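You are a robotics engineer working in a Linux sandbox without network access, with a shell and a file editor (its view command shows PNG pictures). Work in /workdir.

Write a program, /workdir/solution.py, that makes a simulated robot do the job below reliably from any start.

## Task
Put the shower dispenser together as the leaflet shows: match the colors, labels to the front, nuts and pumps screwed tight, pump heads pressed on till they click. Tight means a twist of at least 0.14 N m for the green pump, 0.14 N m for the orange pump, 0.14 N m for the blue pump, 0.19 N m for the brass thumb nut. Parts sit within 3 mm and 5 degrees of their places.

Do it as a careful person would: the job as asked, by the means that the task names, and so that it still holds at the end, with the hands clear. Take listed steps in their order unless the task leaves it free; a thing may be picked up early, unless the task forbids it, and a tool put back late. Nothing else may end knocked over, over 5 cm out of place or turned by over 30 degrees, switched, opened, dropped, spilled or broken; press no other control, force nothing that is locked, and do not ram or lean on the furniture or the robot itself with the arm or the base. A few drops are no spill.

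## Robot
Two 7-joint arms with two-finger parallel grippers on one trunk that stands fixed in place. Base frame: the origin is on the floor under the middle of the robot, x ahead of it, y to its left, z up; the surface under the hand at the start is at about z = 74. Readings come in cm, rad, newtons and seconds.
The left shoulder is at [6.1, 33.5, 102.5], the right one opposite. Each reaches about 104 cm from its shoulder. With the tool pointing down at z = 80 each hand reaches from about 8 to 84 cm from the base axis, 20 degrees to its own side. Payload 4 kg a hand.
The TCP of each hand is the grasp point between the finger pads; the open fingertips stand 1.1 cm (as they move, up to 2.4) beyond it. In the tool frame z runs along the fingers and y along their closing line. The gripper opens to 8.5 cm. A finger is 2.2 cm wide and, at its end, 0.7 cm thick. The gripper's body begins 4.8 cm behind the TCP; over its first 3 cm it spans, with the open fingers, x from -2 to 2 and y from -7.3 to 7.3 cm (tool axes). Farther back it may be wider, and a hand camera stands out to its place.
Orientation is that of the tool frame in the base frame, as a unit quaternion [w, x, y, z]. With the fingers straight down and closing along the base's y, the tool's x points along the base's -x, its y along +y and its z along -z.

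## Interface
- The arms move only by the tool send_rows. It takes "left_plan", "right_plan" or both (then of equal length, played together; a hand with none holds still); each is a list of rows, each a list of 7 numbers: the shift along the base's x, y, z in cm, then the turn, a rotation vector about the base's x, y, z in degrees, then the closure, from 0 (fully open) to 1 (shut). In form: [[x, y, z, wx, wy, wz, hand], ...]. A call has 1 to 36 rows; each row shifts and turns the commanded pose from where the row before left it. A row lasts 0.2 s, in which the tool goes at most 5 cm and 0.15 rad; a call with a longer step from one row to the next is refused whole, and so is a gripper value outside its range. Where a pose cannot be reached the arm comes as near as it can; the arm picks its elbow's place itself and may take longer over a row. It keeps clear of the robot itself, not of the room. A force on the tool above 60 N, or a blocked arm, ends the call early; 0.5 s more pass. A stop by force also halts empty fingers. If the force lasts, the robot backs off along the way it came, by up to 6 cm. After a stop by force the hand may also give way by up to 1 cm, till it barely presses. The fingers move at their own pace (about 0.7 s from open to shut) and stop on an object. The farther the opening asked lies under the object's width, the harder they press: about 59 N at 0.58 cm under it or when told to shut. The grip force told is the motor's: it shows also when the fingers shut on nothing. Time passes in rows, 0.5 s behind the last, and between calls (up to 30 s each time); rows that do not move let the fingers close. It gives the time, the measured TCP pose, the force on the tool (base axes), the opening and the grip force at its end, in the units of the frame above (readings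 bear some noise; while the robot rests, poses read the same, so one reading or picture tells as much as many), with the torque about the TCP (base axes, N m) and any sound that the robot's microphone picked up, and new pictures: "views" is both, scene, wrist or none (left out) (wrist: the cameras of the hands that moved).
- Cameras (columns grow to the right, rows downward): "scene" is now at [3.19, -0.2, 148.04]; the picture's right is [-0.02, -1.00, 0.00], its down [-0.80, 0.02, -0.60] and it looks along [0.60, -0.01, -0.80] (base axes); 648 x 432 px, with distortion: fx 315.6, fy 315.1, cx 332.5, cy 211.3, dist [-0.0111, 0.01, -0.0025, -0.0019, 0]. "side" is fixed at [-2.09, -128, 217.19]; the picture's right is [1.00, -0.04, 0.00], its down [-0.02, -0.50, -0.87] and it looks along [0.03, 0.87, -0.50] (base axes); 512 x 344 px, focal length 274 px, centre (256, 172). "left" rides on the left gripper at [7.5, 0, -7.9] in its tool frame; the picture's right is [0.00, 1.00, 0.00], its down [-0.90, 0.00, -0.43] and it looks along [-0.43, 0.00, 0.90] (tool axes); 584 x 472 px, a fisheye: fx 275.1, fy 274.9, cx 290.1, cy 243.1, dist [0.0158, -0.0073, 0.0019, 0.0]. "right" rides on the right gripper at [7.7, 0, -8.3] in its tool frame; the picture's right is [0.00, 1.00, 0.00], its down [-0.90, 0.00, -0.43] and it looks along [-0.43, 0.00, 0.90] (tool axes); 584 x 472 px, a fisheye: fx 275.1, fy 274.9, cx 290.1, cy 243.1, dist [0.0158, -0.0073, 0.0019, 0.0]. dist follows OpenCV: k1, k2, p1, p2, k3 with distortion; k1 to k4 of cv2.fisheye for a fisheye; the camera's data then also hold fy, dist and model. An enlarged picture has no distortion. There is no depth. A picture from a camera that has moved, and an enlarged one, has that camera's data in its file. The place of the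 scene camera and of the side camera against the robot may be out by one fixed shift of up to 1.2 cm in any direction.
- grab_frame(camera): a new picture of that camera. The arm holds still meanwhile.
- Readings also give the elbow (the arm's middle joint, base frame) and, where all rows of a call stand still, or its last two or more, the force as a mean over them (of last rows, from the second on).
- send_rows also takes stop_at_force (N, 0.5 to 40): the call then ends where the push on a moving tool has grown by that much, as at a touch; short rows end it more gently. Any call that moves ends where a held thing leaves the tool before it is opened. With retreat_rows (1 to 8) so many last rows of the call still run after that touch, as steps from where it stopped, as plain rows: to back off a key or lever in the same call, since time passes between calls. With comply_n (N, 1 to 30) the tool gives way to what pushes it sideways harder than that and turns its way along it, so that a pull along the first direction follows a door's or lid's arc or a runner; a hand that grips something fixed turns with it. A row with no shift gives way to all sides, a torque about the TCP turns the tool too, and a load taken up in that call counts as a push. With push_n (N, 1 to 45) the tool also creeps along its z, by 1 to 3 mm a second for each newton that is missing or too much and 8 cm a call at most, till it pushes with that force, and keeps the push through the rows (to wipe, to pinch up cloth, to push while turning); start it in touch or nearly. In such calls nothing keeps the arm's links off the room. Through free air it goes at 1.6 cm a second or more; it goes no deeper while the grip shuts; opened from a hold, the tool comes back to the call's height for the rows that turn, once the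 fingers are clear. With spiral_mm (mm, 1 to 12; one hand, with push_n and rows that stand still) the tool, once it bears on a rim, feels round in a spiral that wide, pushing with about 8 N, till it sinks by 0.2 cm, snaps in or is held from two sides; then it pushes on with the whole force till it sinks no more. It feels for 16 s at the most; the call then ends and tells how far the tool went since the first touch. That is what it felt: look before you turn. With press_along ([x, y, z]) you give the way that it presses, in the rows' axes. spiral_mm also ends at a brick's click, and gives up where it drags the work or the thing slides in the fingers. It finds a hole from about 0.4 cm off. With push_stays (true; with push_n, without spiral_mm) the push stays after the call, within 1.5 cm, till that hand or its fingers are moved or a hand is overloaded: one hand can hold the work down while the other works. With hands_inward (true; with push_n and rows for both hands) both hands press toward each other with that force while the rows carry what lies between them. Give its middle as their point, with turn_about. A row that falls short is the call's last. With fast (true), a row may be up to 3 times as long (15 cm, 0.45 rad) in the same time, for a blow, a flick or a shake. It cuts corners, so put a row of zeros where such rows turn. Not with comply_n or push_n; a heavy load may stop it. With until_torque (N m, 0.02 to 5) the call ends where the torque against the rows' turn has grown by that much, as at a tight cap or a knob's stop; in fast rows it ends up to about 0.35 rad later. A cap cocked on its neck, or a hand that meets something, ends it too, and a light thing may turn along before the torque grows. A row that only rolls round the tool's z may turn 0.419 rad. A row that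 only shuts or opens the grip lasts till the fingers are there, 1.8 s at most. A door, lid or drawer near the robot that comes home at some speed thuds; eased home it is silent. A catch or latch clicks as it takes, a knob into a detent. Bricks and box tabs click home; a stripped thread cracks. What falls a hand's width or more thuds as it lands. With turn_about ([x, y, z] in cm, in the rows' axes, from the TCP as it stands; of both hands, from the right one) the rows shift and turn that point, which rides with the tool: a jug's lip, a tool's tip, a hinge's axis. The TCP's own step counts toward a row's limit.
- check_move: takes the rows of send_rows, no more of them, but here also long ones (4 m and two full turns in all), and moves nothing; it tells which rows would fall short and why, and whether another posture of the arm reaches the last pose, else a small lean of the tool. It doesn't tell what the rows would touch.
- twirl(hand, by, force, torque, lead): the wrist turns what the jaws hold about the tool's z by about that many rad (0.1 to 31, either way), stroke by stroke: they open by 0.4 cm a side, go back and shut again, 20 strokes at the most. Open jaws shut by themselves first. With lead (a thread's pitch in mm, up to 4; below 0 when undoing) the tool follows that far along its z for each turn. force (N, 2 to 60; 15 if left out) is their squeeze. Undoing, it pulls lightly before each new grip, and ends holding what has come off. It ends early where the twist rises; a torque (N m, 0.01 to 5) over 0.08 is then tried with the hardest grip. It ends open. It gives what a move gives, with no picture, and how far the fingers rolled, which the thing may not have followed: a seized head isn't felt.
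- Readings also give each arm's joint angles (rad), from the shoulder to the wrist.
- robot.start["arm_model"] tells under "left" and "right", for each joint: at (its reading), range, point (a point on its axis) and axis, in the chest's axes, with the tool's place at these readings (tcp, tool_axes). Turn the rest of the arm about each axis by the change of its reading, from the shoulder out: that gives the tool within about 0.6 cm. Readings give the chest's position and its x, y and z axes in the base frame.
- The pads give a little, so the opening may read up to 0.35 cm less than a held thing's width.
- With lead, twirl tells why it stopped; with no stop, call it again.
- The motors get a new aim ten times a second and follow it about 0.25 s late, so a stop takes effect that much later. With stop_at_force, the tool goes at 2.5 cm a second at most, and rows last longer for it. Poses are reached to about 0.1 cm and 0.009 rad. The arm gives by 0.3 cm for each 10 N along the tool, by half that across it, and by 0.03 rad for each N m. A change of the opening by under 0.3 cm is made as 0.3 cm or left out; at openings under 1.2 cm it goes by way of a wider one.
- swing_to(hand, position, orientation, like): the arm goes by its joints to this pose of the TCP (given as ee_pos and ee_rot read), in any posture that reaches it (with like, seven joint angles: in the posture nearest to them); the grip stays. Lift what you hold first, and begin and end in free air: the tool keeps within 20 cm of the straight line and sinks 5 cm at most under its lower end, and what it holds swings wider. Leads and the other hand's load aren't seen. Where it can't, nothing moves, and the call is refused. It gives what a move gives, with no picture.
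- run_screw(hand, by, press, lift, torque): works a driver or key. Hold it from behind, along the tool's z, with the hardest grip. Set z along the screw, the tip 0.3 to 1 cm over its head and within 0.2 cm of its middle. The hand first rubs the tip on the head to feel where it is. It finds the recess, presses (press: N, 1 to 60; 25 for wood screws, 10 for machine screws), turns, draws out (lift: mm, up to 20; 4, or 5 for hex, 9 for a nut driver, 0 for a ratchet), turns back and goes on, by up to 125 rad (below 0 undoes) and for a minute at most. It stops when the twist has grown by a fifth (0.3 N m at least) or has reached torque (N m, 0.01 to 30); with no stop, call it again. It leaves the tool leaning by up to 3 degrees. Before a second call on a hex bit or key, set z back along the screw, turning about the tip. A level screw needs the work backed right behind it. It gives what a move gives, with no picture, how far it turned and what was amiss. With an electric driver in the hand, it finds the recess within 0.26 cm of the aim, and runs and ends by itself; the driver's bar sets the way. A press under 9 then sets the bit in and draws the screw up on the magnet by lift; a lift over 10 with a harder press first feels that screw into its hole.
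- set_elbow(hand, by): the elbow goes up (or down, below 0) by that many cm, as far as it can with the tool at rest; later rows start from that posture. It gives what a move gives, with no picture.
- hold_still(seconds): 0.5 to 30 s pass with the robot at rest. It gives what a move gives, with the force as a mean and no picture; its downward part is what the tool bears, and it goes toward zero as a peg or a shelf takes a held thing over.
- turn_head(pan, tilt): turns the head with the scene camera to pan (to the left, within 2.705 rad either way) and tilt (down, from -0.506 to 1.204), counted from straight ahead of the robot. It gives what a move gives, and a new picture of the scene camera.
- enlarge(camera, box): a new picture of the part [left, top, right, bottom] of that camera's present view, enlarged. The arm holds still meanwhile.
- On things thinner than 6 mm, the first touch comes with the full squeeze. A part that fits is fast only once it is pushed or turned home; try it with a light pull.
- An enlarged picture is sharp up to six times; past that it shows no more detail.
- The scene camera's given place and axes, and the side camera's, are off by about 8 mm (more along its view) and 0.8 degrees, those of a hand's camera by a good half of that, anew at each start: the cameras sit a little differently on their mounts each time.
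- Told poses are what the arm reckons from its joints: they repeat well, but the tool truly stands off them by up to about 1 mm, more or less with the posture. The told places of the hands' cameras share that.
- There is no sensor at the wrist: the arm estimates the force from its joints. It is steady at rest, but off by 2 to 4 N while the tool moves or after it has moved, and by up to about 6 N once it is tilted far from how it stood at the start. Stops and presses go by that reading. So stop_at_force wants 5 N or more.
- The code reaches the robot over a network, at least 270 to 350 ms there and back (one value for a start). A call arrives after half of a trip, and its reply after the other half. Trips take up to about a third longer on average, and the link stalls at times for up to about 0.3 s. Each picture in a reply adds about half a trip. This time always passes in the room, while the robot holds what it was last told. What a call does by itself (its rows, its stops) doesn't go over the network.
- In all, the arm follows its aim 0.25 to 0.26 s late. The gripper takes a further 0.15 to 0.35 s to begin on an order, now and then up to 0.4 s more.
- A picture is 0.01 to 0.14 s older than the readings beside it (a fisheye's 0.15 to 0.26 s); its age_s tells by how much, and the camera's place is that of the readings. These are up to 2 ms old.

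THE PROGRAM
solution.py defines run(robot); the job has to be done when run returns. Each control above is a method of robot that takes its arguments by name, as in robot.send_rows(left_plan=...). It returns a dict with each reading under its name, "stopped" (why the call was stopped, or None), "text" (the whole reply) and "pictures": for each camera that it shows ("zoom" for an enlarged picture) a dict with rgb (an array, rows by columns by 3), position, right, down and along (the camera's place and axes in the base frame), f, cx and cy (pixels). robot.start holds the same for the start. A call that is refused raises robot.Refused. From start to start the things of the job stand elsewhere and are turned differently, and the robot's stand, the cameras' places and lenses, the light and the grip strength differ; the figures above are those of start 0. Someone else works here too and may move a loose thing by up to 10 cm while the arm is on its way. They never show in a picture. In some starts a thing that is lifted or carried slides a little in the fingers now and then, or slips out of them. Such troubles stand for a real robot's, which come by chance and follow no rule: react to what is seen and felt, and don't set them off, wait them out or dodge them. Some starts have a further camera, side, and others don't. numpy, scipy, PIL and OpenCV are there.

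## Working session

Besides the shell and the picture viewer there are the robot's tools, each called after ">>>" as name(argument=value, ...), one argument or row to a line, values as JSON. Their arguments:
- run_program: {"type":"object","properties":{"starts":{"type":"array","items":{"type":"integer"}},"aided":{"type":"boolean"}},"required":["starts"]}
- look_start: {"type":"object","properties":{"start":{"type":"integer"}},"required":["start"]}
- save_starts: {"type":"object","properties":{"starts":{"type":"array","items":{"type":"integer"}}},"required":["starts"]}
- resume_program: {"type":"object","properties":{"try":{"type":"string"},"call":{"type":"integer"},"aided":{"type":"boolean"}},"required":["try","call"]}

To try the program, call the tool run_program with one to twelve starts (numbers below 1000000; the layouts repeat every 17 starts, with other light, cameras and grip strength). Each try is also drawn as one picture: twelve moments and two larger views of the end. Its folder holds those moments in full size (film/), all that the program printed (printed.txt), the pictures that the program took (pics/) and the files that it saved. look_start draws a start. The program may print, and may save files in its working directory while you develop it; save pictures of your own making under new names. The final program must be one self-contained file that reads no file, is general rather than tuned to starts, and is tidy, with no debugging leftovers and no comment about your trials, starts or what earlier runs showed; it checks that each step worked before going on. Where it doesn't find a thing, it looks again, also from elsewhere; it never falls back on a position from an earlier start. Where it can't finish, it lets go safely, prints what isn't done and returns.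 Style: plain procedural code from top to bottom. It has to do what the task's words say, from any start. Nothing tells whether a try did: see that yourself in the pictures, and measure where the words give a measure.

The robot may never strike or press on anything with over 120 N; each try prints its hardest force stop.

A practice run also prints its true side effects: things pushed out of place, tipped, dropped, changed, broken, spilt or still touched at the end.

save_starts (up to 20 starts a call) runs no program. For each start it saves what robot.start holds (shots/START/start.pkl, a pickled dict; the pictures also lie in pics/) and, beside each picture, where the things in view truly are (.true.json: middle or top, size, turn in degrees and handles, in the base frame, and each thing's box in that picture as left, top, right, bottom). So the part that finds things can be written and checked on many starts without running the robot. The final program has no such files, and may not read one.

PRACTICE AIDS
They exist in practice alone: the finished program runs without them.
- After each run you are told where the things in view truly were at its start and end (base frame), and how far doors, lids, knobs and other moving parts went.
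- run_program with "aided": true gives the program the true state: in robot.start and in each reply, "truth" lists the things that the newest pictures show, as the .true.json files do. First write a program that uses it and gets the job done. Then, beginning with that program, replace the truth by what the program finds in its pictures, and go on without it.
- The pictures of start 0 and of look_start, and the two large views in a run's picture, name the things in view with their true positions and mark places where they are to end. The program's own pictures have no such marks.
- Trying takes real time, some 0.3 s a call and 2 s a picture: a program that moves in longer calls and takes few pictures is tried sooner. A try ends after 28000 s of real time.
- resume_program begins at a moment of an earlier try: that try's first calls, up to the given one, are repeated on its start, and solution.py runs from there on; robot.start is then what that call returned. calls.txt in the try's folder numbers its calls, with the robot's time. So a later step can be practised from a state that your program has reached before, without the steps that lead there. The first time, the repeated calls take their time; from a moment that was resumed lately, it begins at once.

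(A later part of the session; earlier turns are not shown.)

>>> run_program(
  starts=[17,18,25,30],
  aided=true,
)

```text
start 17: the program ran to its end; ended at 516 s after 177 calls; force stops 0; side effects: none; picture: runs/010_start17/film.png
truly, at the start (base frame, cm): dispenser holder middle [58.2, 4.0, 80.6], turned 93.0 degrees; green shampoo bottle middle [48.0, -1.1, 80.6], turned 38.0 degrees; orange conditioner bottle middle [57.6, 27.9, 80.6], turned 136.0 degrees; blue body wash bottle middle [68.0, 29.8, 80.6], turned 103.0 degrees; lock bar middle [44.9, 27.4, 74.4], turned 113.0 degrees; green pump middle [67.9, -37.6, 82.1], turned -92.0 degrees; pump head middle [42.9, -12.4, 74.9], turned -62.0 degrees; orange pump middle [68.2, -27.2, 82.1], turned -92.0 degrees; pump head middle [47.3, -30.3, 74.9], turned -86.0 degrees; blue pump middle [68.0, -32.4, 82.1], turned -92.0 degrees; pump head middle [47.4, -36.0, 74.9], turned -86.0 degrees; brass thumb nut middle [49.0, -13.2, 74.7], turned -20.0 degrees; brass thumb nut middle [41.6, -20.5, 74.7], turned -107.0 degrees; shower dispenser leaflet middle [80.2, 1.2, 87.3], turned -92.0 degrees; pump drying stand middle [68.0, -32.4, 79.0], turned -92.0 degrees
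truly, at the end (base frame, cm): dispenser holder middle [58.2, 4.0, 80.6], turned 93.0 degrees; green shampoo bottle middle [58.6, -2.1, 81.4], turned 93.0 degrees; orange conditioner bottle middle [58.2, 3.9, 81.4], turned 93.0 degrees; blue body wash bottle middle [57.9, 10.1, 81.4], turned 93.0 degrees; lock bar middle [46.0, 27.7, 74.4], turned 113.0 degrees; green pump middle [67.9, -37.6, 82.1], turned -92.0 degrees; pump head middle [42.9, -12.4, 74.9], turned -62.0 degrees; orange pump middle [68.2, -27.2, 82.1], turned -92.0 degrees; pump head middle [47.3, -30.3, 74.9], turned -86.0 degrees; blue pump middle [68.0, -32.4, 82.1], turned -92.0 degrees; pump head middle [47.4, -36.0, 74.9], turned -86.0 degrees; brass thumb nut middle [49.0, -13.2, 74.7], turned -20.0 degrees; brass thumb nut middle [41.6, -20.5, 74.7], turned -107.0 degrees; pump drying stand middle [68.0, -32.4, 79.0], turned -92.0 degrees
Trying again: the holder is not where it should be.
Trying again: the bar slipped out of the left hand.
Trying again: the holder is not where it should be.
Trying again: the holder is not where it should be.
Not done: bar, first nut, second nut, green pump, orange pump, blue pump, green head, orange head, blue head

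start 18: the program ran to its end; ended at 495 s after 155 calls; force stops 0; side effects: none; picture: runs/010_start18/film.png
truly, at the start (base frame, cm): dispenser holder middle [53.8, -1.6, 80.6], turned -164.0 degrees; green shampoo bottle middle [63.8, 15.3, 80.6], turned -117.0 degrees; orange conditioner bottle middle [55.5, 11.7, 80.6], turned -57.0 degrees; blue body wash bottle middle [65.4, 32.8, 80.6], turned 20.0 degrees; lock bar middle [43.4, 23.4, 74.4], turned 75.0 degrees; green pump middle [64.9, -35.8, 82.1], turned -82.0 degrees; pump head middle [41.5, -15.1, 74.9], turned -55.0 degrees; orange pump middle [63.5, -25.5, 82.1], turned -82.0 degrees; pump head middle [53.8, -26.0, 74.9], turned 49.0 degrees; blue pump middle [64.2, -30.6, 82.1], turned -82.0 degrees; pump head middle [55.0, -33.4, 74.9], turned -26.0 degrees; brass thumb nut middle [44.3, -26.3, 74.7], turned 42.0 degrees; brass thumb nut middle [46.4, -33.5, 74.7], turned -84.0 degrees; pump drying stand middle [64.2, -30.6, 79.0], turned -82.0 degrees; shower dispenser leaflet middle [80.4, -5.0, 87.3], turned -90.0 degrees
truly, at the end (base frame, cm): dispenser holder middle [53.8, -1.6, 80.6], turned -164.0 degrees; green shampoo bottle middle [75.7, 23.1, 76.4], turned -140.0 degrees; orange conditioner bottle middle [55.5, 11.7, 80.6], turned -57.0 degrees; blue body wash bottle middle [65.4, 32.8, 80.6], turned 20.0 degrees; lock bar middle [43.4, 23.4, 74.4], turned 75.0 degrees; green pump middle [64.9, -35.8, 82.1], turned -82.0 degrees; pump head middle [41.5, -15.1, 74.9], turned -55.0 degrees; orange pump middle [63.5, -25.5, 82.1], turned -82.0 degrees; pump head middle [53.8, -26.0, 74.9], turned 49.0 degrees; blue pump middle [64.2, -30.6,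 82.1], turned -82.0 degrees; pump head middle [55.0, -33.4, 74.9], turned -26.0 degrees; brass thumb nut middle [44.3, -26.3, 74.7], turned 42.0 degrees; brass thumb nut middle [46.4, -33.5, 74.7], turned -84.0 degrees; pump drying stand middle [64.2, -30.6, 79.0], turned -82.0 degrees
Trying again: the holder is not where it should be.
Trying again: the green bottle slipped out of the left hand.
Trying again: could not find the green bottle.
Trying again: could not find the green bottle.
Not done: green bottle, orange bottle, blue bottle, bar, first nut, second nut, green pump, orange pump, blue pump, green head, orange head, blue head

start 25: the program ran to its end; ended at 581 s after 188 calls; force stops 0; side effects: none; picture: runs/010_start25/film.png
truly, at the start (base frame, cm): dispenser holder middle [61.4, -2.1, 80.6], turned -85.0 degrees; green shampoo bottle middle [63.5, 28.6, 80.6], turned 63.0 degrees; orange conditioner bottle middle [45.8, -5.4, 80.6], turned -70.0 degrees; blue body wash bottle middle [80.3, 33.0, 80.6], turned 84.0 degrees; lock bar middle [49.2, 24.2, 74.4], turned -91.0 degrees; green pump middle [64.9, -37.5, 82.1], turned -84.0 degrees; pump head middle [49.4, -12.8, 74.9], turned -56.0 degrees; orange pump middle [63.9, -27.1, 82.1], turned -84.0 degrees; pump head middle [52.5, -24.1, 74.9], turned -121.0 degrees; blue pump middle [64.4, -32.3, 82.1], turned -84.0 degrees; pump head middle [44.2, -37.7, 74.9], turned -54.0 degrees; brass thumb nut middle [45.1, -22.5, 74.7], turned 160.0 degrees; brass thumb nut middle [38.6, -29.2, 74.7], turned -81.0 degrees; pump drying stand middle [64.4, -32.3, 79.0], turned -84.0 degrees; shower dispenser leaflet middle [78.7, 5.4, 87.3], turned -88.0 degrees
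truly, at the end (base frame, cm): dispenser holder middle [61.4, -2.1, 80.6], turned -85.0 degrees; green shampoo bottle middle [60.9, 4.1, 81.4], turned -84.0 degrees; orange conditioner bottle middle [61.4, -2.0, 81.4], turned -85.0 degrees; blue body wash bottle middle [62.0, -8.2, 81.4], turned -84.0 degrees; lock bar middle [49.3, 24.1, 74.4], turned -91.0 degrees; green pump middle [64.9, -37.5, 82.1], turned -84.0 degrees; pump head middle [49.4, -12.8, 74.9], turned -56.0 degrees; orange pump middle [63.9, -27.1, 82.1], turned -84.0 degrees; pump head middle [52.5, -24.1, 74.9], turned -121.0 degrees; blue pump middle [64.4, -32.3, 82.1], turned -84.0 degrees; pump head middle [44.2, -37.7, 74.9], turned -54.0 degrees; brass thumb nut middle [45.1, -22.5, 74.7], turned 160.0 degrees; brass thumb nut middle [38.6, -29.2, 74.7], turned -81.0 degrees; pump drying stand middle [64.4, -32.3, 79.0], turned -84.0 degrees
Trying again: the holder is not where it should be.
Trying again: the holder is not where it should be.
Trying again: the holder is not where it should be.
Trying again: the holder is not where it should be.
Not done: bar, first nut, second nut, green pump, orange pump, blue pump, green head, orange head, blue head

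start 30: the program ran to its end; ended at 145 s after 50 calls; force stops 0; side effects: none; picture: runs/010_start30/film.png
truly, at the start (base frame, cm): dispenser holder middle [54.8, -8.4, 80.6], turned -93.0 degrees; green shampoo bottle middle [65.6, -13.0, 80.6], turned 58.0 degrees; orange conditioner bottle middle [54.9, 16.7, 80.6], turned -44.0 degrees; blue body wash bottle middle [74.5, 24.7, 80.6], turned 97.0 degrees; lock bar middle [45.6, -6.8, 74.4], turned -89.0 degrees; green pump middle [66.5, -49.0, 82.1], turned -89.0 degrees; pump head middle [52.8, -27.3, 74.9], turned -99.0 degrees; orange pump middle [66.4, -38.6, 82.1], turned -89.0 degrees; pump head middle [56.1, -34.6, 74.9], turned 94.0 degrees; blue pump middle [66.4, -43.8, 82.1], turned -89.0 degrees; pump head middle [56.9, -44.6, 74.9], turned 125.0 degrees; brass thumb nut middle [44.1, -29.9, 74.7], turned -58.0 degrees; brass thumb nut middle [49.4, -40.7, 74.7], turned -116.0 degrees; pump drying stand middle [66.4, -43.8, 79.0], turned -89.0 degrees
truly, at the end (base frame, cm): dispenser holder middle [54.8, -8.4, 80.6], turned -93.0 degrees; green shampoo bottle middle [65.6, -13.0, 80.6], turned 58.0 degrees; orange conditioner bottle middle [54.9, 16.7, 80.6], turned -44.0 degrees; blue body wash bottle middle [74.5, 24.7, 80.6], turned 97.0 degrees; lock bar middle [45.6, -6.8, 74.4], turned -89.0 degrees; green pump middle [66.5, -49.0, 82.1], turned -89.0 degrees; pump head middle [52.8, -27.3, 74.9], turned -99.0 degrees; orange pump middle [66.4, -38.6, 82.1], turned -89.0 degrees; pump head middle [56.1, -34.6, 74.9], turned 94.0 degrees; blue pump middle [66.4, -43.8, 82.1], turned -89.0 degrees; pump head middle [56.9, -44.6, 74.9], turned 125.0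 degrees; brass thumb nut middle [44.1, -29.9, 74.7], turned -58.0 degrees; brass thumb nut middle [49.4, -40.7, 74.7], turned -116.0 degrees; pump drying stand middle [66.4, -43.8, 79.0], turned -89.0 degrees
Trying again: the right hand cannot get to its place.
Trying again: the right hand cannot get to its place.
Trying again: the right hand cannot get to its place.
Trying again: the right hand cannot get to its place.
Not done: green bottle, orange bottle, blue bottle, bar, first nut, second nut, green pump, orange pump, blue pump, green head, orange head, blue head
```

```bash
cd /workdir; ls; ls runs; wc -l src/*; cat build.sh; cat src/10_base.py src/20_motion.py
```

```text
__pycache__
aid.py
ba.py
build.sh
cal.pkl
cal2.pkl
d0_left.npy
d0_right.npy
d1.py
d1_right.npy
d2.py
d3.py
d4.py
d5.py
d6.py
d7.py
d8.py
d9.py
dev.py
fake.py
g.pkl
geo.py
hooks.py
lib0.py
log003.pkl
log004.pkl
m1.py
m2.py
m3.py
m4.py
m5.py
m6.py
maps.py
mont.py
noscrew.py
o1.txt
o2.txt
pics
runs
sets.pkl
shots
solution.py
src
src_old
start0
survey.pkl
t1.py
t2.py
t3.py
t4.py
truthmount.pkl
002_start0
003_start0
004_start0
005_start0
005_start1
005_start10
005_start11
005_start2
005_start3
005_start4
005_start5
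005_start6
005_start7
005_start8
005_start9
006_start0
007_start0
008_start0
009_start0
010_start17
010_start18
010_start25
010_start30
  160 src/10_base.py
  137 src/20_motion.py
   43 src/25_parts.py
  102 src/30_fit.py
   60 src/35_camera.py
  100 src/40_find.py
  265 src/50_world.py
  280 src/60_task.py
 1147 total
#!/bin/bash
cd /workdir; cat src/[1-6]*.py "$@" > solution.py; python3 -m py_compile solution.py && wc -l solution.py
from functools import cache
from itertools import permutations, product

import cv2
import numpy as np
from scipy.spatial import cKDTree
from scipy.spatial.transform import Rotation

UP = np.array([0.0, 0.0, 1.0])


# ---------------------------------------------------------------- poses (4 x 4 matrices, cm)

def pose(position=(0, 0, 0), yaw=0.0, turn=None):
    """A pose from a position and either a yaw in degrees or a rotation vector."""
    m = np.eye(4)
    m[:3, :3] = Rotation.from_rotvec(np.radians(yaw) * UP if turn is None else turn).as_matrix()
    m[:3, 3] = position
    return m


def apply(m, points):
    return np.asarray(points, float) @ m[:3, :3].T + m[:3, 3]


def inverse(m):
    return np.linalg.inv(m)


def nudge(m, step):
    """The pose shifted by step[:3] and turned about its own origin by step[3:], in outer axes."""
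    out = pose(m[:3, 3] + step[:3], turn=step[3:])
    out[:3, :3] = out[:3, :3] @ m[:3, :3]
    return out


def raised(m, height):
    return pose(height * UP) @ m


def difference(a, b):
    """The step that takes pose b to pose a."""
    return np.r_[a[:3, 3] - b[:3, 3], Rotation.from_matrix(a[:3, :3] @ b[:3, :3].T).as_rotvec()]


def yaw_of(m):
    return np.degrees(np.arctan2(m[1, 0] - m[0, 1], m[0, 0] + m[1, 1]))


def lean_of(m):
    return np.degrees(np.arccos(np.clip(m[2, 2], -1, 1)))


def wrap(degrees, period=360.0):
    return (degrees + period / 2) % period - period / 2


def unit(v):
    return v / np.maximum(np.linalg.norm(v, axis=-1, keepdims=True), 1e-9)


# ---------------------------------------------------------------- shapes

def prism(z0, z1, hx, hy=None, corner=None, at=(0, 0), frame=None, edges="tbs"):
    """An upright prism on a rounded rectangle; with hx alone, a cylinder.
    edges names those that show: t top, b bottom, s sides."""
    hy, corner = (hx, hx) if hy is None else (hy, corner or 0.0)
    place = (np.eye(4) if frame is None else frame) @ pose((*at, (z0 + z1) / 2))
    return {"place": place, "back": inverse(place), "half": np.array([hx, hy, (z1 - z0) / 2]),
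            "corner": corner, "edges": edges}


def outline(part, step):
    """Points and tangents round a prism's cross-section."""
    r = part["corner"]
    a, b = part["half"][:2] - r
    points, tangents = [], []
    for k, (sx, sy) in enumerate([(1, 1), (-1, 1), (-1, -1), (1, -1)]):
        if r > 0:
            n = max(int(np.pi / 2 * r / step), 3 if a + b == 0 else 1)
            angle = (k + (np.arange(n) + 0.5) / n) * np.pi / 2
            points.append(np.c_[sx * a + r * np.cos(angle), sy * b + r * np.sin(angle)])
            tangents.append(np.c_[-np.sin(angle), np.cos(angle)])
        run = np.array([-sy, 0.0] if k % 2 == 0 else [0.0, sx])
        length = 2 * (a if k % 2 == 0 else b)
        n = int(np.ceil(length / step))
        if n:
            start = np.array([sx * a, sy * b]) + r * np.array([run[1], -run[0]])
            points.append(start + np.outer((np.arange(n) + 0.5) / n * length, run))
            tangents.append(np.tile(run, (n, 1)))
    return np.pad(np.vstack(points), ((0, 0), (0, 1))), np.pad(np.vstack(tangents), ((0, 0), (0, 1)))


def make_shape(solids, holes=(), step=0.3):
    points, tangents = [np.zeros((0, 3))], [np.zeros((0, 3))]
    for part in [*solids, *holes]:
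        rim, run = outline(part, step)
        for letter, sign in (("t", 1), ("b", -1)):
            if letter in part["edges"]:
                points.append(apply(part["place"], rim + sign * part["half"] * UP))
                tangents.append(run @ part["place"][:3, :3].T)
    return {"solids": solids, "holes": holes, "step": step,
            "points": np.vstack(points), "tangents": np.vstack(tangents)}


def prism_distance(part, points):
    q = np.abs(apply(part["back"], points)) - part["half"] + [part["corner"], part["corner"], 0]
    x, y, z = q[..., 0], q[..., 1], q[..., 2]
    flat = np.hypot(np.maximum(x, 0), np.maximum(y, 0)) + np.minimum(np.maximum(x, y), 0) - part["corner"]
    return np.hypot(np.maximum(flat, 0), np.maximum(z, 0)) + np.minimum(np.maximum(flat, z), 0)


def distance(shape, points):
    """Signed distance from points (in the shape's frame) to the shape."""
    d = np.min([prism_distance(part, points) for part in shape["solids"]], axis=0)
    for hole in shape["holes"]:
        wider = dict(hole, half=hole["half"] + [0, 0, 0.05])
        d = np.maximum(d, -prism_distance(wider, points))
    return d


RAY = np.r_[0.0, np.geomspace(0.08, 14.0, 26)]


def hidden(things, points, eye):
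    """Which points are hidden from the eye by any of the things, given as (shape, pose)."""
    along = points[:, None] + unit(eye - points)[:, None] * RAY[:, None]
    out = np.zeros(len(points), bool)
    for shape, place in things:
        out |= distance(shape, apply(inverse(place), along)).min(axis=1) < -0.015
    return out


def visible_edges(shape, eye):
    """Points and tangents of the edges that an eye (in the shape's frame) sees, and which are outlines."""
    points, tangents = [shape["points"]], [shape["tangents"]]
    for part in shape["solids"]:
        if "s" not in part["edges"]:
            continue
        ex, ey, _ = apply(part["back"], eye)
        r = part["corner"]
        centres = (part["half"][:2] - r) * np.array([[1, 1], [-1, 1], [-1, -1], [1, -1]])
        away = centres - [ex, ey]
        span = np.linalg.norm(away, axis=1)
        if span.min() < r + 0.2 or (abs(ex) < part["half"][0] and abs(ey) < part["half"][1]):
            continue
        bearing = np.arctan2(away[:, 1], away[:, 0])
        n = max(int(2 * part["half"][2] / shape["step"]), 2)
        heights = ((np.arange(n) + 0.5) / n * 2 - 1) * part["half"][2]
        for side in (1, -1):
            touch = bearing + side * np.arcsin(r / span)
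            k = np.argmax(side * wrap(touch - np.arctan2(-ey, -ex), 2 * np.pi))
            spot = centres[k] + side * r * np.array([-np.sin(touch[k]), np.cos(touch[k])])
            points.append(apply(part["place"], np.c_[np.tile(spot, (n, 1)), heights]))
            tangents.append(np.tile(part["place"][:3, 2], (n, 1)))
    points, tangents = np.vstack(points), np.vstack(tangents)
    keep = ~hidden([(shape, np.eye(4))], points, eye)
    points, tangents = points[keep], tangents[keep]
    beyond = points[:, None] - unit(eye - points)[:, None] * RAY[1:16, None]
    return points, tangents, distance(shape, beyond).min(axis=1) > -0.005


# ---------------------------------------------------------------- the arms

SIDES = {"left": 1, "right": -1}
DOWN = np.diag([-1.0, 1.0, -1.0, 1.0])
OPENING = 8.5
state = {"robot": None, "readings": {}, "gap": {}, "load": {}, "heard": ""}


class Trouble(Exception):
    """A step did not go as it should."""


def call(control, **arguments):
    try:
        reply = getattr(state["robot"], control)(**arguments)
    except state["robot"].Refused as refusal:
        raise Trouble(f"{control} was refused: {refusal}") from None
    if "left_ee_pos" in reply:
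        state["readings"] = reply
    state["heard"] += str(reply.get("heard", ""))
    return reply


def reading(hand, name):
    return state["readings"][f"{hand}_{name}"]


def tool_pose(position, yaw):
    """The tool pointing straight down; at yaw 0 its camera is on the robot's side."""
    return pose(position, yaw) @ DOWN


def measured(hand):
    w, x, y, z = reading(hand, "ee_rot")
    return pose(reading(hand, "ee_pos"), turn=Rotation.from_quat([x, y, z, w]).as_rotvec())


def fingertip(gap):
    """How far the fingertips stand beyond the TCP at this opening."""
    return np.sqrt(5.75 ** 2 - (gap / 2 - 0.55) ** 2) - 3.3


def gripper_boxes(gap):
    """The gripper as boxes (lowest and highest corner) in the tool frame."""
    half, tip = gap / 2, fingertip(gap)
    side = np.array([[[-1.15, half, tip - 3.8], [1.15, half + 0.75, tip + 0.05]],
                     [[-1.2, half + 0.7, tip - 3.8], [1.2, half + 1.45, tip - 0.9]],
                     [[-2.0, half - 0.2, tip - 6.5], [2.0, half + 3.1, tip - 3.8]],
                     [[-2.0, 1.3, -12.0], [2.0, 7.0, tip - 6.0]]])
    mirrored = np.sort(side * [1, -1, 1], axis=1)
    return np.vstack([side, mirrored, [[[-1.0, -4.0, -12.0], [1.0, 4.0, -4.7]]]])


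@cache
def hand_points(gap):
    """Points on the lower side of the gripper, its camera and the wrist, in the tool frame."""
    boxes = [*gripper_boxes(gap), [[6.4, -1.3, -11], [9.8, 1.3, -7.6]], [[-4.6, -5, -18], [8, 5, -13.5]]]
    faces = [np.meshgrid(*(np.linspace(a, b, int((b - a) / 1.2) + 2) for a, b in zip(low[:2], high[:2])), high[2])
             for low, high in boxes]
    return np.vstack([np.reshape(face, (3, -1)).T for face in faces])


def shoulder(hand):
    return np.add(state["robot"].start["chest position"], state["robot"].start["arm_model"][hand]["point"][1])


def slack(hand, m):
    """How much farther than to this pose the arm could stretch, in cm."""
    model = state["robot"].start["arm_model"][hand]
    upper, fore, palm = np.linalg.norm(np.diff([*model["point"][1:6:2], model["tcp"]], axis=0), axis=1)
    return upper + fore - np.linalg.norm(m[:3, 3] - palm * m[:3, 2] - shoulder(hand))


def leaned(hand, m, depth=2.3):
    """The pose, leaned about a point this far below the TCP as much as the arm needs to reach it."""
    centre = m[:3, 3] - depth * UP
    axis = unit(np.cross(m[:3, 3] - shoulder(hand), UP))
    for angle in np.radians(np.arange(0, 45, 0.5)):
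        out = pose(centre, turn=angle * axis) @ pose(-centre) @ m
        if slack(hand, out) >= 1.0:
            break
    return out


def wrist_turn(hand, target):
    """The turn about the vertical to the target that leaves the wrist joint nearest its middle,
    and the joint's angle after it (degrees)."""
    model = state["robot"].start["arm_model"][hand]
    sense = -np.sign(np.dot(model["axis"][6], np.subtract(model["tcp"], model["point"][6])))
    here = measured(hand)
    bearings = [np.degrees(np.arctan2(*(m[:3, 3] - shoulder(hand))[1::-1])) for m in (here, target)]
    wound = sense * np.degrees(reading(hand, "joint angles")[6]) - wrap(bearings[1] - bearings[0])
    after = wrap(wound + yaw_of(target @ DOWN) - yaw_of(here @ DOWN))
    return after - wound, after


def line(a, b, step, spin=None):
    """The poses, one for each row, from a straight to b; spin is the turn about the vertical on the way."""
    spin = wrap(yaw_of(b @ DOWN) - yaw_of(a @ DOWN)) if spin is None else spin
    lean = difference(b, pose(yaw=spin) @ a)[3:]
    shift = b[:3, 3] - a[:3, 3]
    count = int(max(np.linalg.norm(shift) / step, np.hypot(np.radians(spin), np.linalg.norm(lean)) / 0.13)) + 1
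    return [nudge(nudge(a, np.r_[shift * t, np.radians(spin * t) * UP]),
                  np.r_[0, 0, 0, pose(yaw=spin * (t - 1))[:3, :3] @ lean * t])
            for t in np.arange(1, count + 1) / count]


def send(hand, steps, **options):
    """Plays steps (cm, rad) at the hand's present opening, and checks that it keeps its load."""
    closure = float(np.clip(1 - state["gap"][hand] / OPENING, 0, 1))
    rows = [[*map(float, step[:3]), *map(float, np.degrees(step[3:])), closure] for step in steps]
    for first in range(0, len(rows), 36):
        reply = call("send_rows", **{f"{hand}_plan": rows[first:first + 36]}, **options)
        if reply["stopped"]:
            break
    if hand in state["load"] and reading(hand, "finger_gap") < state["load"][hand]["width"] - 0.6:
        raise Trouble(f"the {state['load'].pop(hand)['name']} slipped out of the {hand} hand")
    if reply["stopped"] and "stop_at_force" not in options:
        raise Trouble(reply["stopped"])
    return reply


def move(hand, targets, step=4.5, still=0, **options):
    """Moves through the targets in straight lines. Tells whether a touch ended the move."""
    poses = [measured(hand)]
    for target in targets:
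        poses += line(poses[-1], target, step)
    steps = [difference(after, before) for before, after in zip(poses, poses[1:])]
    return bool(send(hand, steps + still * [np.zeros(6)], **options)["stopped"])


def set_gap(hand, gap):
    state["gap"][hand] = gap
    send(hand, [np.zeros(6)])
    return reading(hand, "finger_gap")
```

```bash
cd /workdir; cat src/25_parts.py src/30_fit.py src/35_camera.py
```

```text
# ---------------------------------------------------------------- the parts (origin at the foot, front toward -y)

TABLE = 74.0
COLOURS = ("green", "orange", "blue")
POCKETS = (-6.2, 0.0, 6.2)
STUDS = (-11.2, 11.2)
FLOOR, RIM, POST, STUD = 0.8, 2.8, 11.2, 13.2
BOTTLE_HEIGHT, BAR_HEIGHT, STAND_HEIGHT, STEM = 13.2, 0.9, 10.0, 4.1
ALONG_Y = pose(turn=(np.pi / 2, 0, 0))

SHAPES = {
    "holder": make_shape(
        [prism(0, RIM, 12.77, 3.57)]
        + [prism(RIM, POST, 0.78, at=(x, 0), edges="ts") for x in STUDS]
        + [prism(POST, STUD, 0.29, at=(x, 0), edges="ts") for x in STUDS],
        [prism(FLOOR, RIM, 2.52, 2.52, at=(x, 0), edges="t") for x in POCKETS], step=0.4),
    "bottle": make_shape(
        [prism(0.1, 9.65, 2.4, 2.4, 0.6), prism(9.65, 10, 2.0, 2.0, 0.5, edges=""),
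         prism(10, BOTTLE_HEIGHT, 1.12, edges="ts")],
        [prism(10, BOTTLE_HEIGHT, 0.88, edges="t")]),
    "bar": make_shape(
        [prism(0, BAR_HEIGHT, 12.8, 2.2)],
        [prism(0, BAR_HEIGHT, 1.355, at=(x, 0)) for x in POCKETS]
        + [prism(0, BAR_HEIGHT, 0.33, at=(x, 0), edges="t") for x in STUDS]),
    "nut": make_shape(
        [prism(0, 0.37, 0.68, edges=""), prism(0.37, 1.4, 1.27, edges="bs"), prism(1.4, 1.5, 1.2, edges="t")],
        [prism(0, 1.5, 0.32, edges="t")], step=0.15),
    "pump": make_shape(
        [prism(0, 2.0, 1.56), prism(2.0, 3.05, 0.75, edges="ts"), prism(3.05, STEM - 0.05, 0.37, edges="ts"),
         prism(-1.55, 0, 0.55, edges="s"), prism(-7.8, -1.55, 0.25, edges="bs")], step=0.2),
    "head": make_shape(
        [prism(0, 1.7, 1.14, edges="bs"), prism(1.7, 1.8, 1.07, edges="t"),
         prism(0.9, 2.6, 0.33, at=(0, 1.43), frame=ALONG_Y, edges="s"),
         prism(0, 1.2, 0.33, frame=pose((0, -2.55, 1.43), turn=(np.radians(103), 0, 0)), edges="ts")], step=0.15),
    "stand": make_shape(
        [prism(0, 0.9, 8.5, 3.5), prism(9.2, STAND_HEIGHT, 8.5, 2.0)]
        + [prism(0.9, 9.2, 0.45, 2.0, at=(x, 0), edges="s") for x in (-8.05, 8.05)], step=0.5),
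    "leaflet": make_shape(
        [prism(0, 29.7, 21, 0.2, frame=pose((0, -9.4, 0), turn=(np.radians(-27), 0, 0))),
         prism(0, 27, 21, 0.2, frame=pose((0, 9.4, 0), turn=(np.radians(11), 0, 0)), edges="")], step=1.0),
}


# ---------------------------------------------------------------- pictures and edge fitting

def project(view, points):
    q = apply(inverse(view["camera"]), points)
    return q[..., :2] / np.maximum(q[..., 2:], 0.5) * view["f"] + view["centre"]


def back_project(view, pixels, height):
    """Where the rays through these pixels meet the level plane at this height."""
    pixels = np.asarray(pixels, float)
    rays = np.concatenate([(pixels - view["centre"]) / view["f"], np.ones(pixels.shape[:-1] + (1,))], -1)
    rays = rays @ view["camera"][:3, :3].T
    eye = view["camera"][:3, 3]
    return eye + rays * (height - eye[2]) / np.minimum(rays[..., 2:], -1e-3)


def sample(image, pixels):
    flat = np.asarray(pixels, np.float32).reshape(-1, 2)
    grid = np.pad(flat, ((0, -len(flat) % 256 + 256), (0, 0))).reshape(-1, 256, 2)
    out = cv2.remap(image, grid, None, cv2.INTER_LINEAR, borderMode=cv2.BORDER_REPLICATE)
    return out.reshape(-1, *image.shape[2:])[:len(flat)].reshape(np.shape(pixels)[:-1] + image.shape[2:])


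def in_sight(view, points):
    """Which points lie in the picture and are not behind the gripper."""
    pixels = project(view, points)
    size = np.array(view["rgb"].shape[1::-1])
    depth = (points - view["camera"][:3, 3]) @ view["camera"][:3, 2]
    column, row = np.moveaxis(np.clip(pixels, 0, size - 1).astype(int) // 4, -1, 0)
    return np.all((pixels >= 4) & (pixels <= size - 5), axis=-1) & (depth > 1) & (depth < view["free"][row, column])


def edges_in_view(view, shape, place, others):
    """The shape's edge points (in its own frame) and tangents that should show in the view."""
    eye = view["camera"][:3, 3]
    points, tangents, outer = visible_edges(shape, apply(inverse(place), eye))
    pixels = project(view, apply(place, points))
    keep = in_sight(view, apply(place, points))
    if outer.any():
        gap = cKDTree(pixels[outer]).query(pixels)[0]
        spacing = shape["step"] * view["f"] / np.linalg.norm(eye - place[:3, 3])
        keep &= outer | (gap > np.hypot(3.0, spacing / 2))
    keep[keep] = ~hidden(others, apply(place, points[keep]), eye)
    return points[keep], tangents[keep]


def match_edges(view, points, tangents, reach):
    """Searches across each edge point, up to reach pixels away, for the edge in the picture.
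    Gives its offset, its strength, and how a shift of the point changes the offset."""
    pixels = project(view, points)
    run = unit(project(view, points + 0.02 * tangents) - pixels)
    across = np.c_[run[:, 1], -run[:, 0]]
    offsets = np.arange(-np.ceil(reach) - 1.5, np.ceil(reach) + 1.75, 0.5)
    line = pixels[:, None] + across[:, None] * offsets[:, None]
    profile = np.mean([sample(view["smooth"], line + s * run[:, None]) for s in (-1.5, 0, 1.5)], axis=0)
    slope = np.linalg.norm(profile[:, 2:] - profile[:, :-2], axis=2)
    before, middle, after = slope[:, :-2], slope[:, 1:-1], slope[:, 2:]
    offsets = offsets[2:-2]
    merit = np.sqrt(middle) * (middle >= before) * (middle > after) * np.exp(-0.5 * (offsets / reach) ** 2)
    at = np.arange(len(points)), merit.argmax(axis=1)
    bend = np.minimum(before[at] - 2 * middle[at] + after[at], -1e-6)
    offset = offsets[at[1]] + np.clip(0.25 * (before[at] - after[at]) / bend, -0.25, 0.25)
    shift = np.stack([np.sum((project(view, points + 0.01 * axis) - pixels) * across, axis=1) / 0.01
                      for axis in np.eye(3)], axis=1)
    return offset, middle[at] * (merit[at] > 0), shift


def fit(shape, start, views, spread, reach, others=(), axes=None):
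    """Moves a shape from its start pose onto the edges in the views.
    spread: how far each of the six freedoms may be off (cm, degrees), along axes if given.
    reach: how far to search, in cm. Gives the pose and the share of edge points that it explains."""
    basis = np.kron(np.eye(2), np.eye(3) if axes is None else axes[:3, :3])
    prior = basis @ np.diag(1 / np.maximum(np.r_[spread[:3], np.radians(spread[3:])], 1e-5) ** 2) @ basis.T
    place, share = start, 0.0
    for stage, part in enumerate((1.0, 0.7, 0.5, 0.35, 0.2, 0.1, 0.0, 0.0)):
        if stage % 3 == 0:
            seen = [edges_in_view(view, shape, place, others) for view in views]
        rows, misses, strengths, scales = [], [], [], []
        for view, (points, tangents) in zip(views, seen):
            if len(points) < 4:
                continue
            points = apply(place, points)
            per_cm = view["f"] / np.median(np.linalg.norm(points - view["camera"][:3, 3], axis=1))
            span = max(part * reach * per_cm, 2.5)
            offset, strength, shift = match_edges(view, points, tangents @ place[:3, :3].T, span)
            rows.append(np.c_[shift, np.cross(points - place[:3, 3], shift)])
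            misses.append(offset)
            strengths.append(strength)
            scales.append(np.full(len(offset), span / 4))
        if not rows:
            return start, 0.0
        rows, miss, strength, scale = np.vstack(rows), *map(np.concatenate, (misses, strengths, scales))
        step = np.zeros(6)
        for soften in (3.0, 2.0, 1.0, 1.0):
            weight = strength ** 2 / (strength ** 2 + 36) / (1 + ((miss - rows @ step) / (soften * scale)) ** 2)
            weighted = rows.T * weight / (3 * scale) ** 2
            step = np.linalg.solve(weighted @ rows + prior, weighted @ miss + prior @ difference(start, place))
        place = nudge(place, step)
        share = np.sum((strength > 2.5) & (np.abs(miss - rows @ step) < 1.3)) / max(len(miss), 20)
    return place, share


# ---------------------------------------------------------------- the hand cameras

MOUNT = pose((7.69, 0, -8.31), turn=(0, np.radians(-25.5), 0)) @ pose(yaw=90)
WIDE, NEAR, HELD, FINGERS = [130, 30, 450, 350], [150, 110, 430, 390], [170, 130, 410, 370], [120, 250, 460, 460]
FINGER_OUTLINE = np.array([
    [[1.004, -4.994, 0.864], [1.032, -4.325, 0.818]], [[0.644, -4.258, 1.035], [-0.682, -4.256, 1.025]],
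    [[-1.043, -4.255, 0.607], [-1.050, -4.255, -2.591]], [[1.129, -4.911, -0.133], [1.134, -4.892, 0.460]],
    [[0.912, -1.512, -4.834], [0.907, -0.789, -4.832]], [[0.917, -0.718, -4.859], [0.915, -0.065, -5.034]],
    [[-1.025, -4.418, -2.993], [-1.252, -3.247, -4.331]]])
mounts = {}


def make_view(picture, tool, mount, gap):
    """A picture with its camera's pose and, for every fourth pixel, the depth at which the gripper blocks it."""
    rgb = picture["rgb"]
    centre = np.array([picture["cx"], picture["cy"]])
    pixels = np.stack(np.meshgrid(np.arange(2, rgb.shape[1] + 2, 4), np.arange(2, rgb.shape[0] + 2, 4)), -1)
    rays = np.dstack([(pixels - centre) / picture["f"], np.ones(pixels.shape[:2])]) @ mount[:3, :3].T + 1e-9
    free = np.full(pixels.shape[:2], 1e3, np.float32)
    for box in gripper_boxes(gap):
        low, high = (box[0] - mount[:3, 3]) / rays, (box[1] - mount[:3, 3]) / rays
        enter, leave = np.minimum(low, high).max(axis=2), np.maximum(low, high).min(axis=2)
        free = np.where((enter < leave) & (enter > 0), np.minimum(free, enter), free)
    return {"rgb": rgb, "smooth": cv2.GaussianBlur(rgb.astype(np.float32), (0, 0), 0.7), "f": picture["f"],
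            "centre": centre, "camera": tool @ mount, "free": cv2.erode(free, np.ones((3, 3)))}


def look(hand, box):
    picture = call("enlarge", camera=hand, box=box)["pictures"]["zoom"]
    return make_view(picture, measured(hand), mounts.get(hand, MOUNT), reading(hand, "finger_gap"))


def find_mount(view):
    """The camera's true pose in the tool frame, from the outline of the wide open gripper in its picture,
    and the share of that outline which fits."""
    ends = np.vstack([FINGER_OUTLINE, FINGER_OUTLINE[:, ::-1] * [1, -1, 1]])
    runs = np.repeat(ends[:, 1] - ends[:, 0], 8, axis=0)
    points = np.repeat(ends[:, 0], 8, axis=0) + runs * np.tile((np.arange(8) + 0.5) / 8, len(ends))[:, None]
    tangents = unit(runs)
    view = dict(view, camera=MOUNT)
    run = unit(project(view, points + 0.02 * tangents) - project(view, points))
    outward = 4 * np.c_[run[:, 1], -run[:, 0]]
    shifts = np.mgrid[-1:1.01:0.08, -1:1.01:0.08, -2.2:2.21:0.12].reshape(3, -1).T @ MOUNT[:3, :3].T
    pixels = project(view, points - shifts[:, None])
    light = cv2.GaussianBlur(np.minimum(view["rgb"].max(axis=2), 110).astype(np.float32), (0, 0), 2.5)
    contrast = (sample(light, pixels + outward) - sample(light, pixels - outward)).mean(axis=1)
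    mount = nudge(MOUNT, np.r_[shifts[contrast.argmax()], 0, 0, 0])
    for reach, tilt in ((5, 0.001), (4, 0.002), (3, 0.004), (2.5, 0.008), (2.5, 0.012), (2.5, 0.012)):
        prior = np.diag([0, 0, 0, 1, 9, 1]) / tilt ** 2
        miss, strength, shift = match_edges(dict(view, camera=mount), points, tangents, reach)
        rows = -np.c_[shift, np.cross(points - mount[:3, 3], shift)]
        step = np.zeros(6)
        for _ in range(5):
            weighted = rows.T * (strength > 6) / (1 + ((miss - rows @ step) / (reach / 5)) ** 2)
            step = np.linalg.solve(weighted @ rows + prior + 1e-3 * np.eye(6),
                                   weighted @ miss + prior @ difference(MOUNT, mount))
        mount = nudge(mount, step)
    return mount, np.mean((strength > 6) & (np.abs(miss) < 0.8))
```

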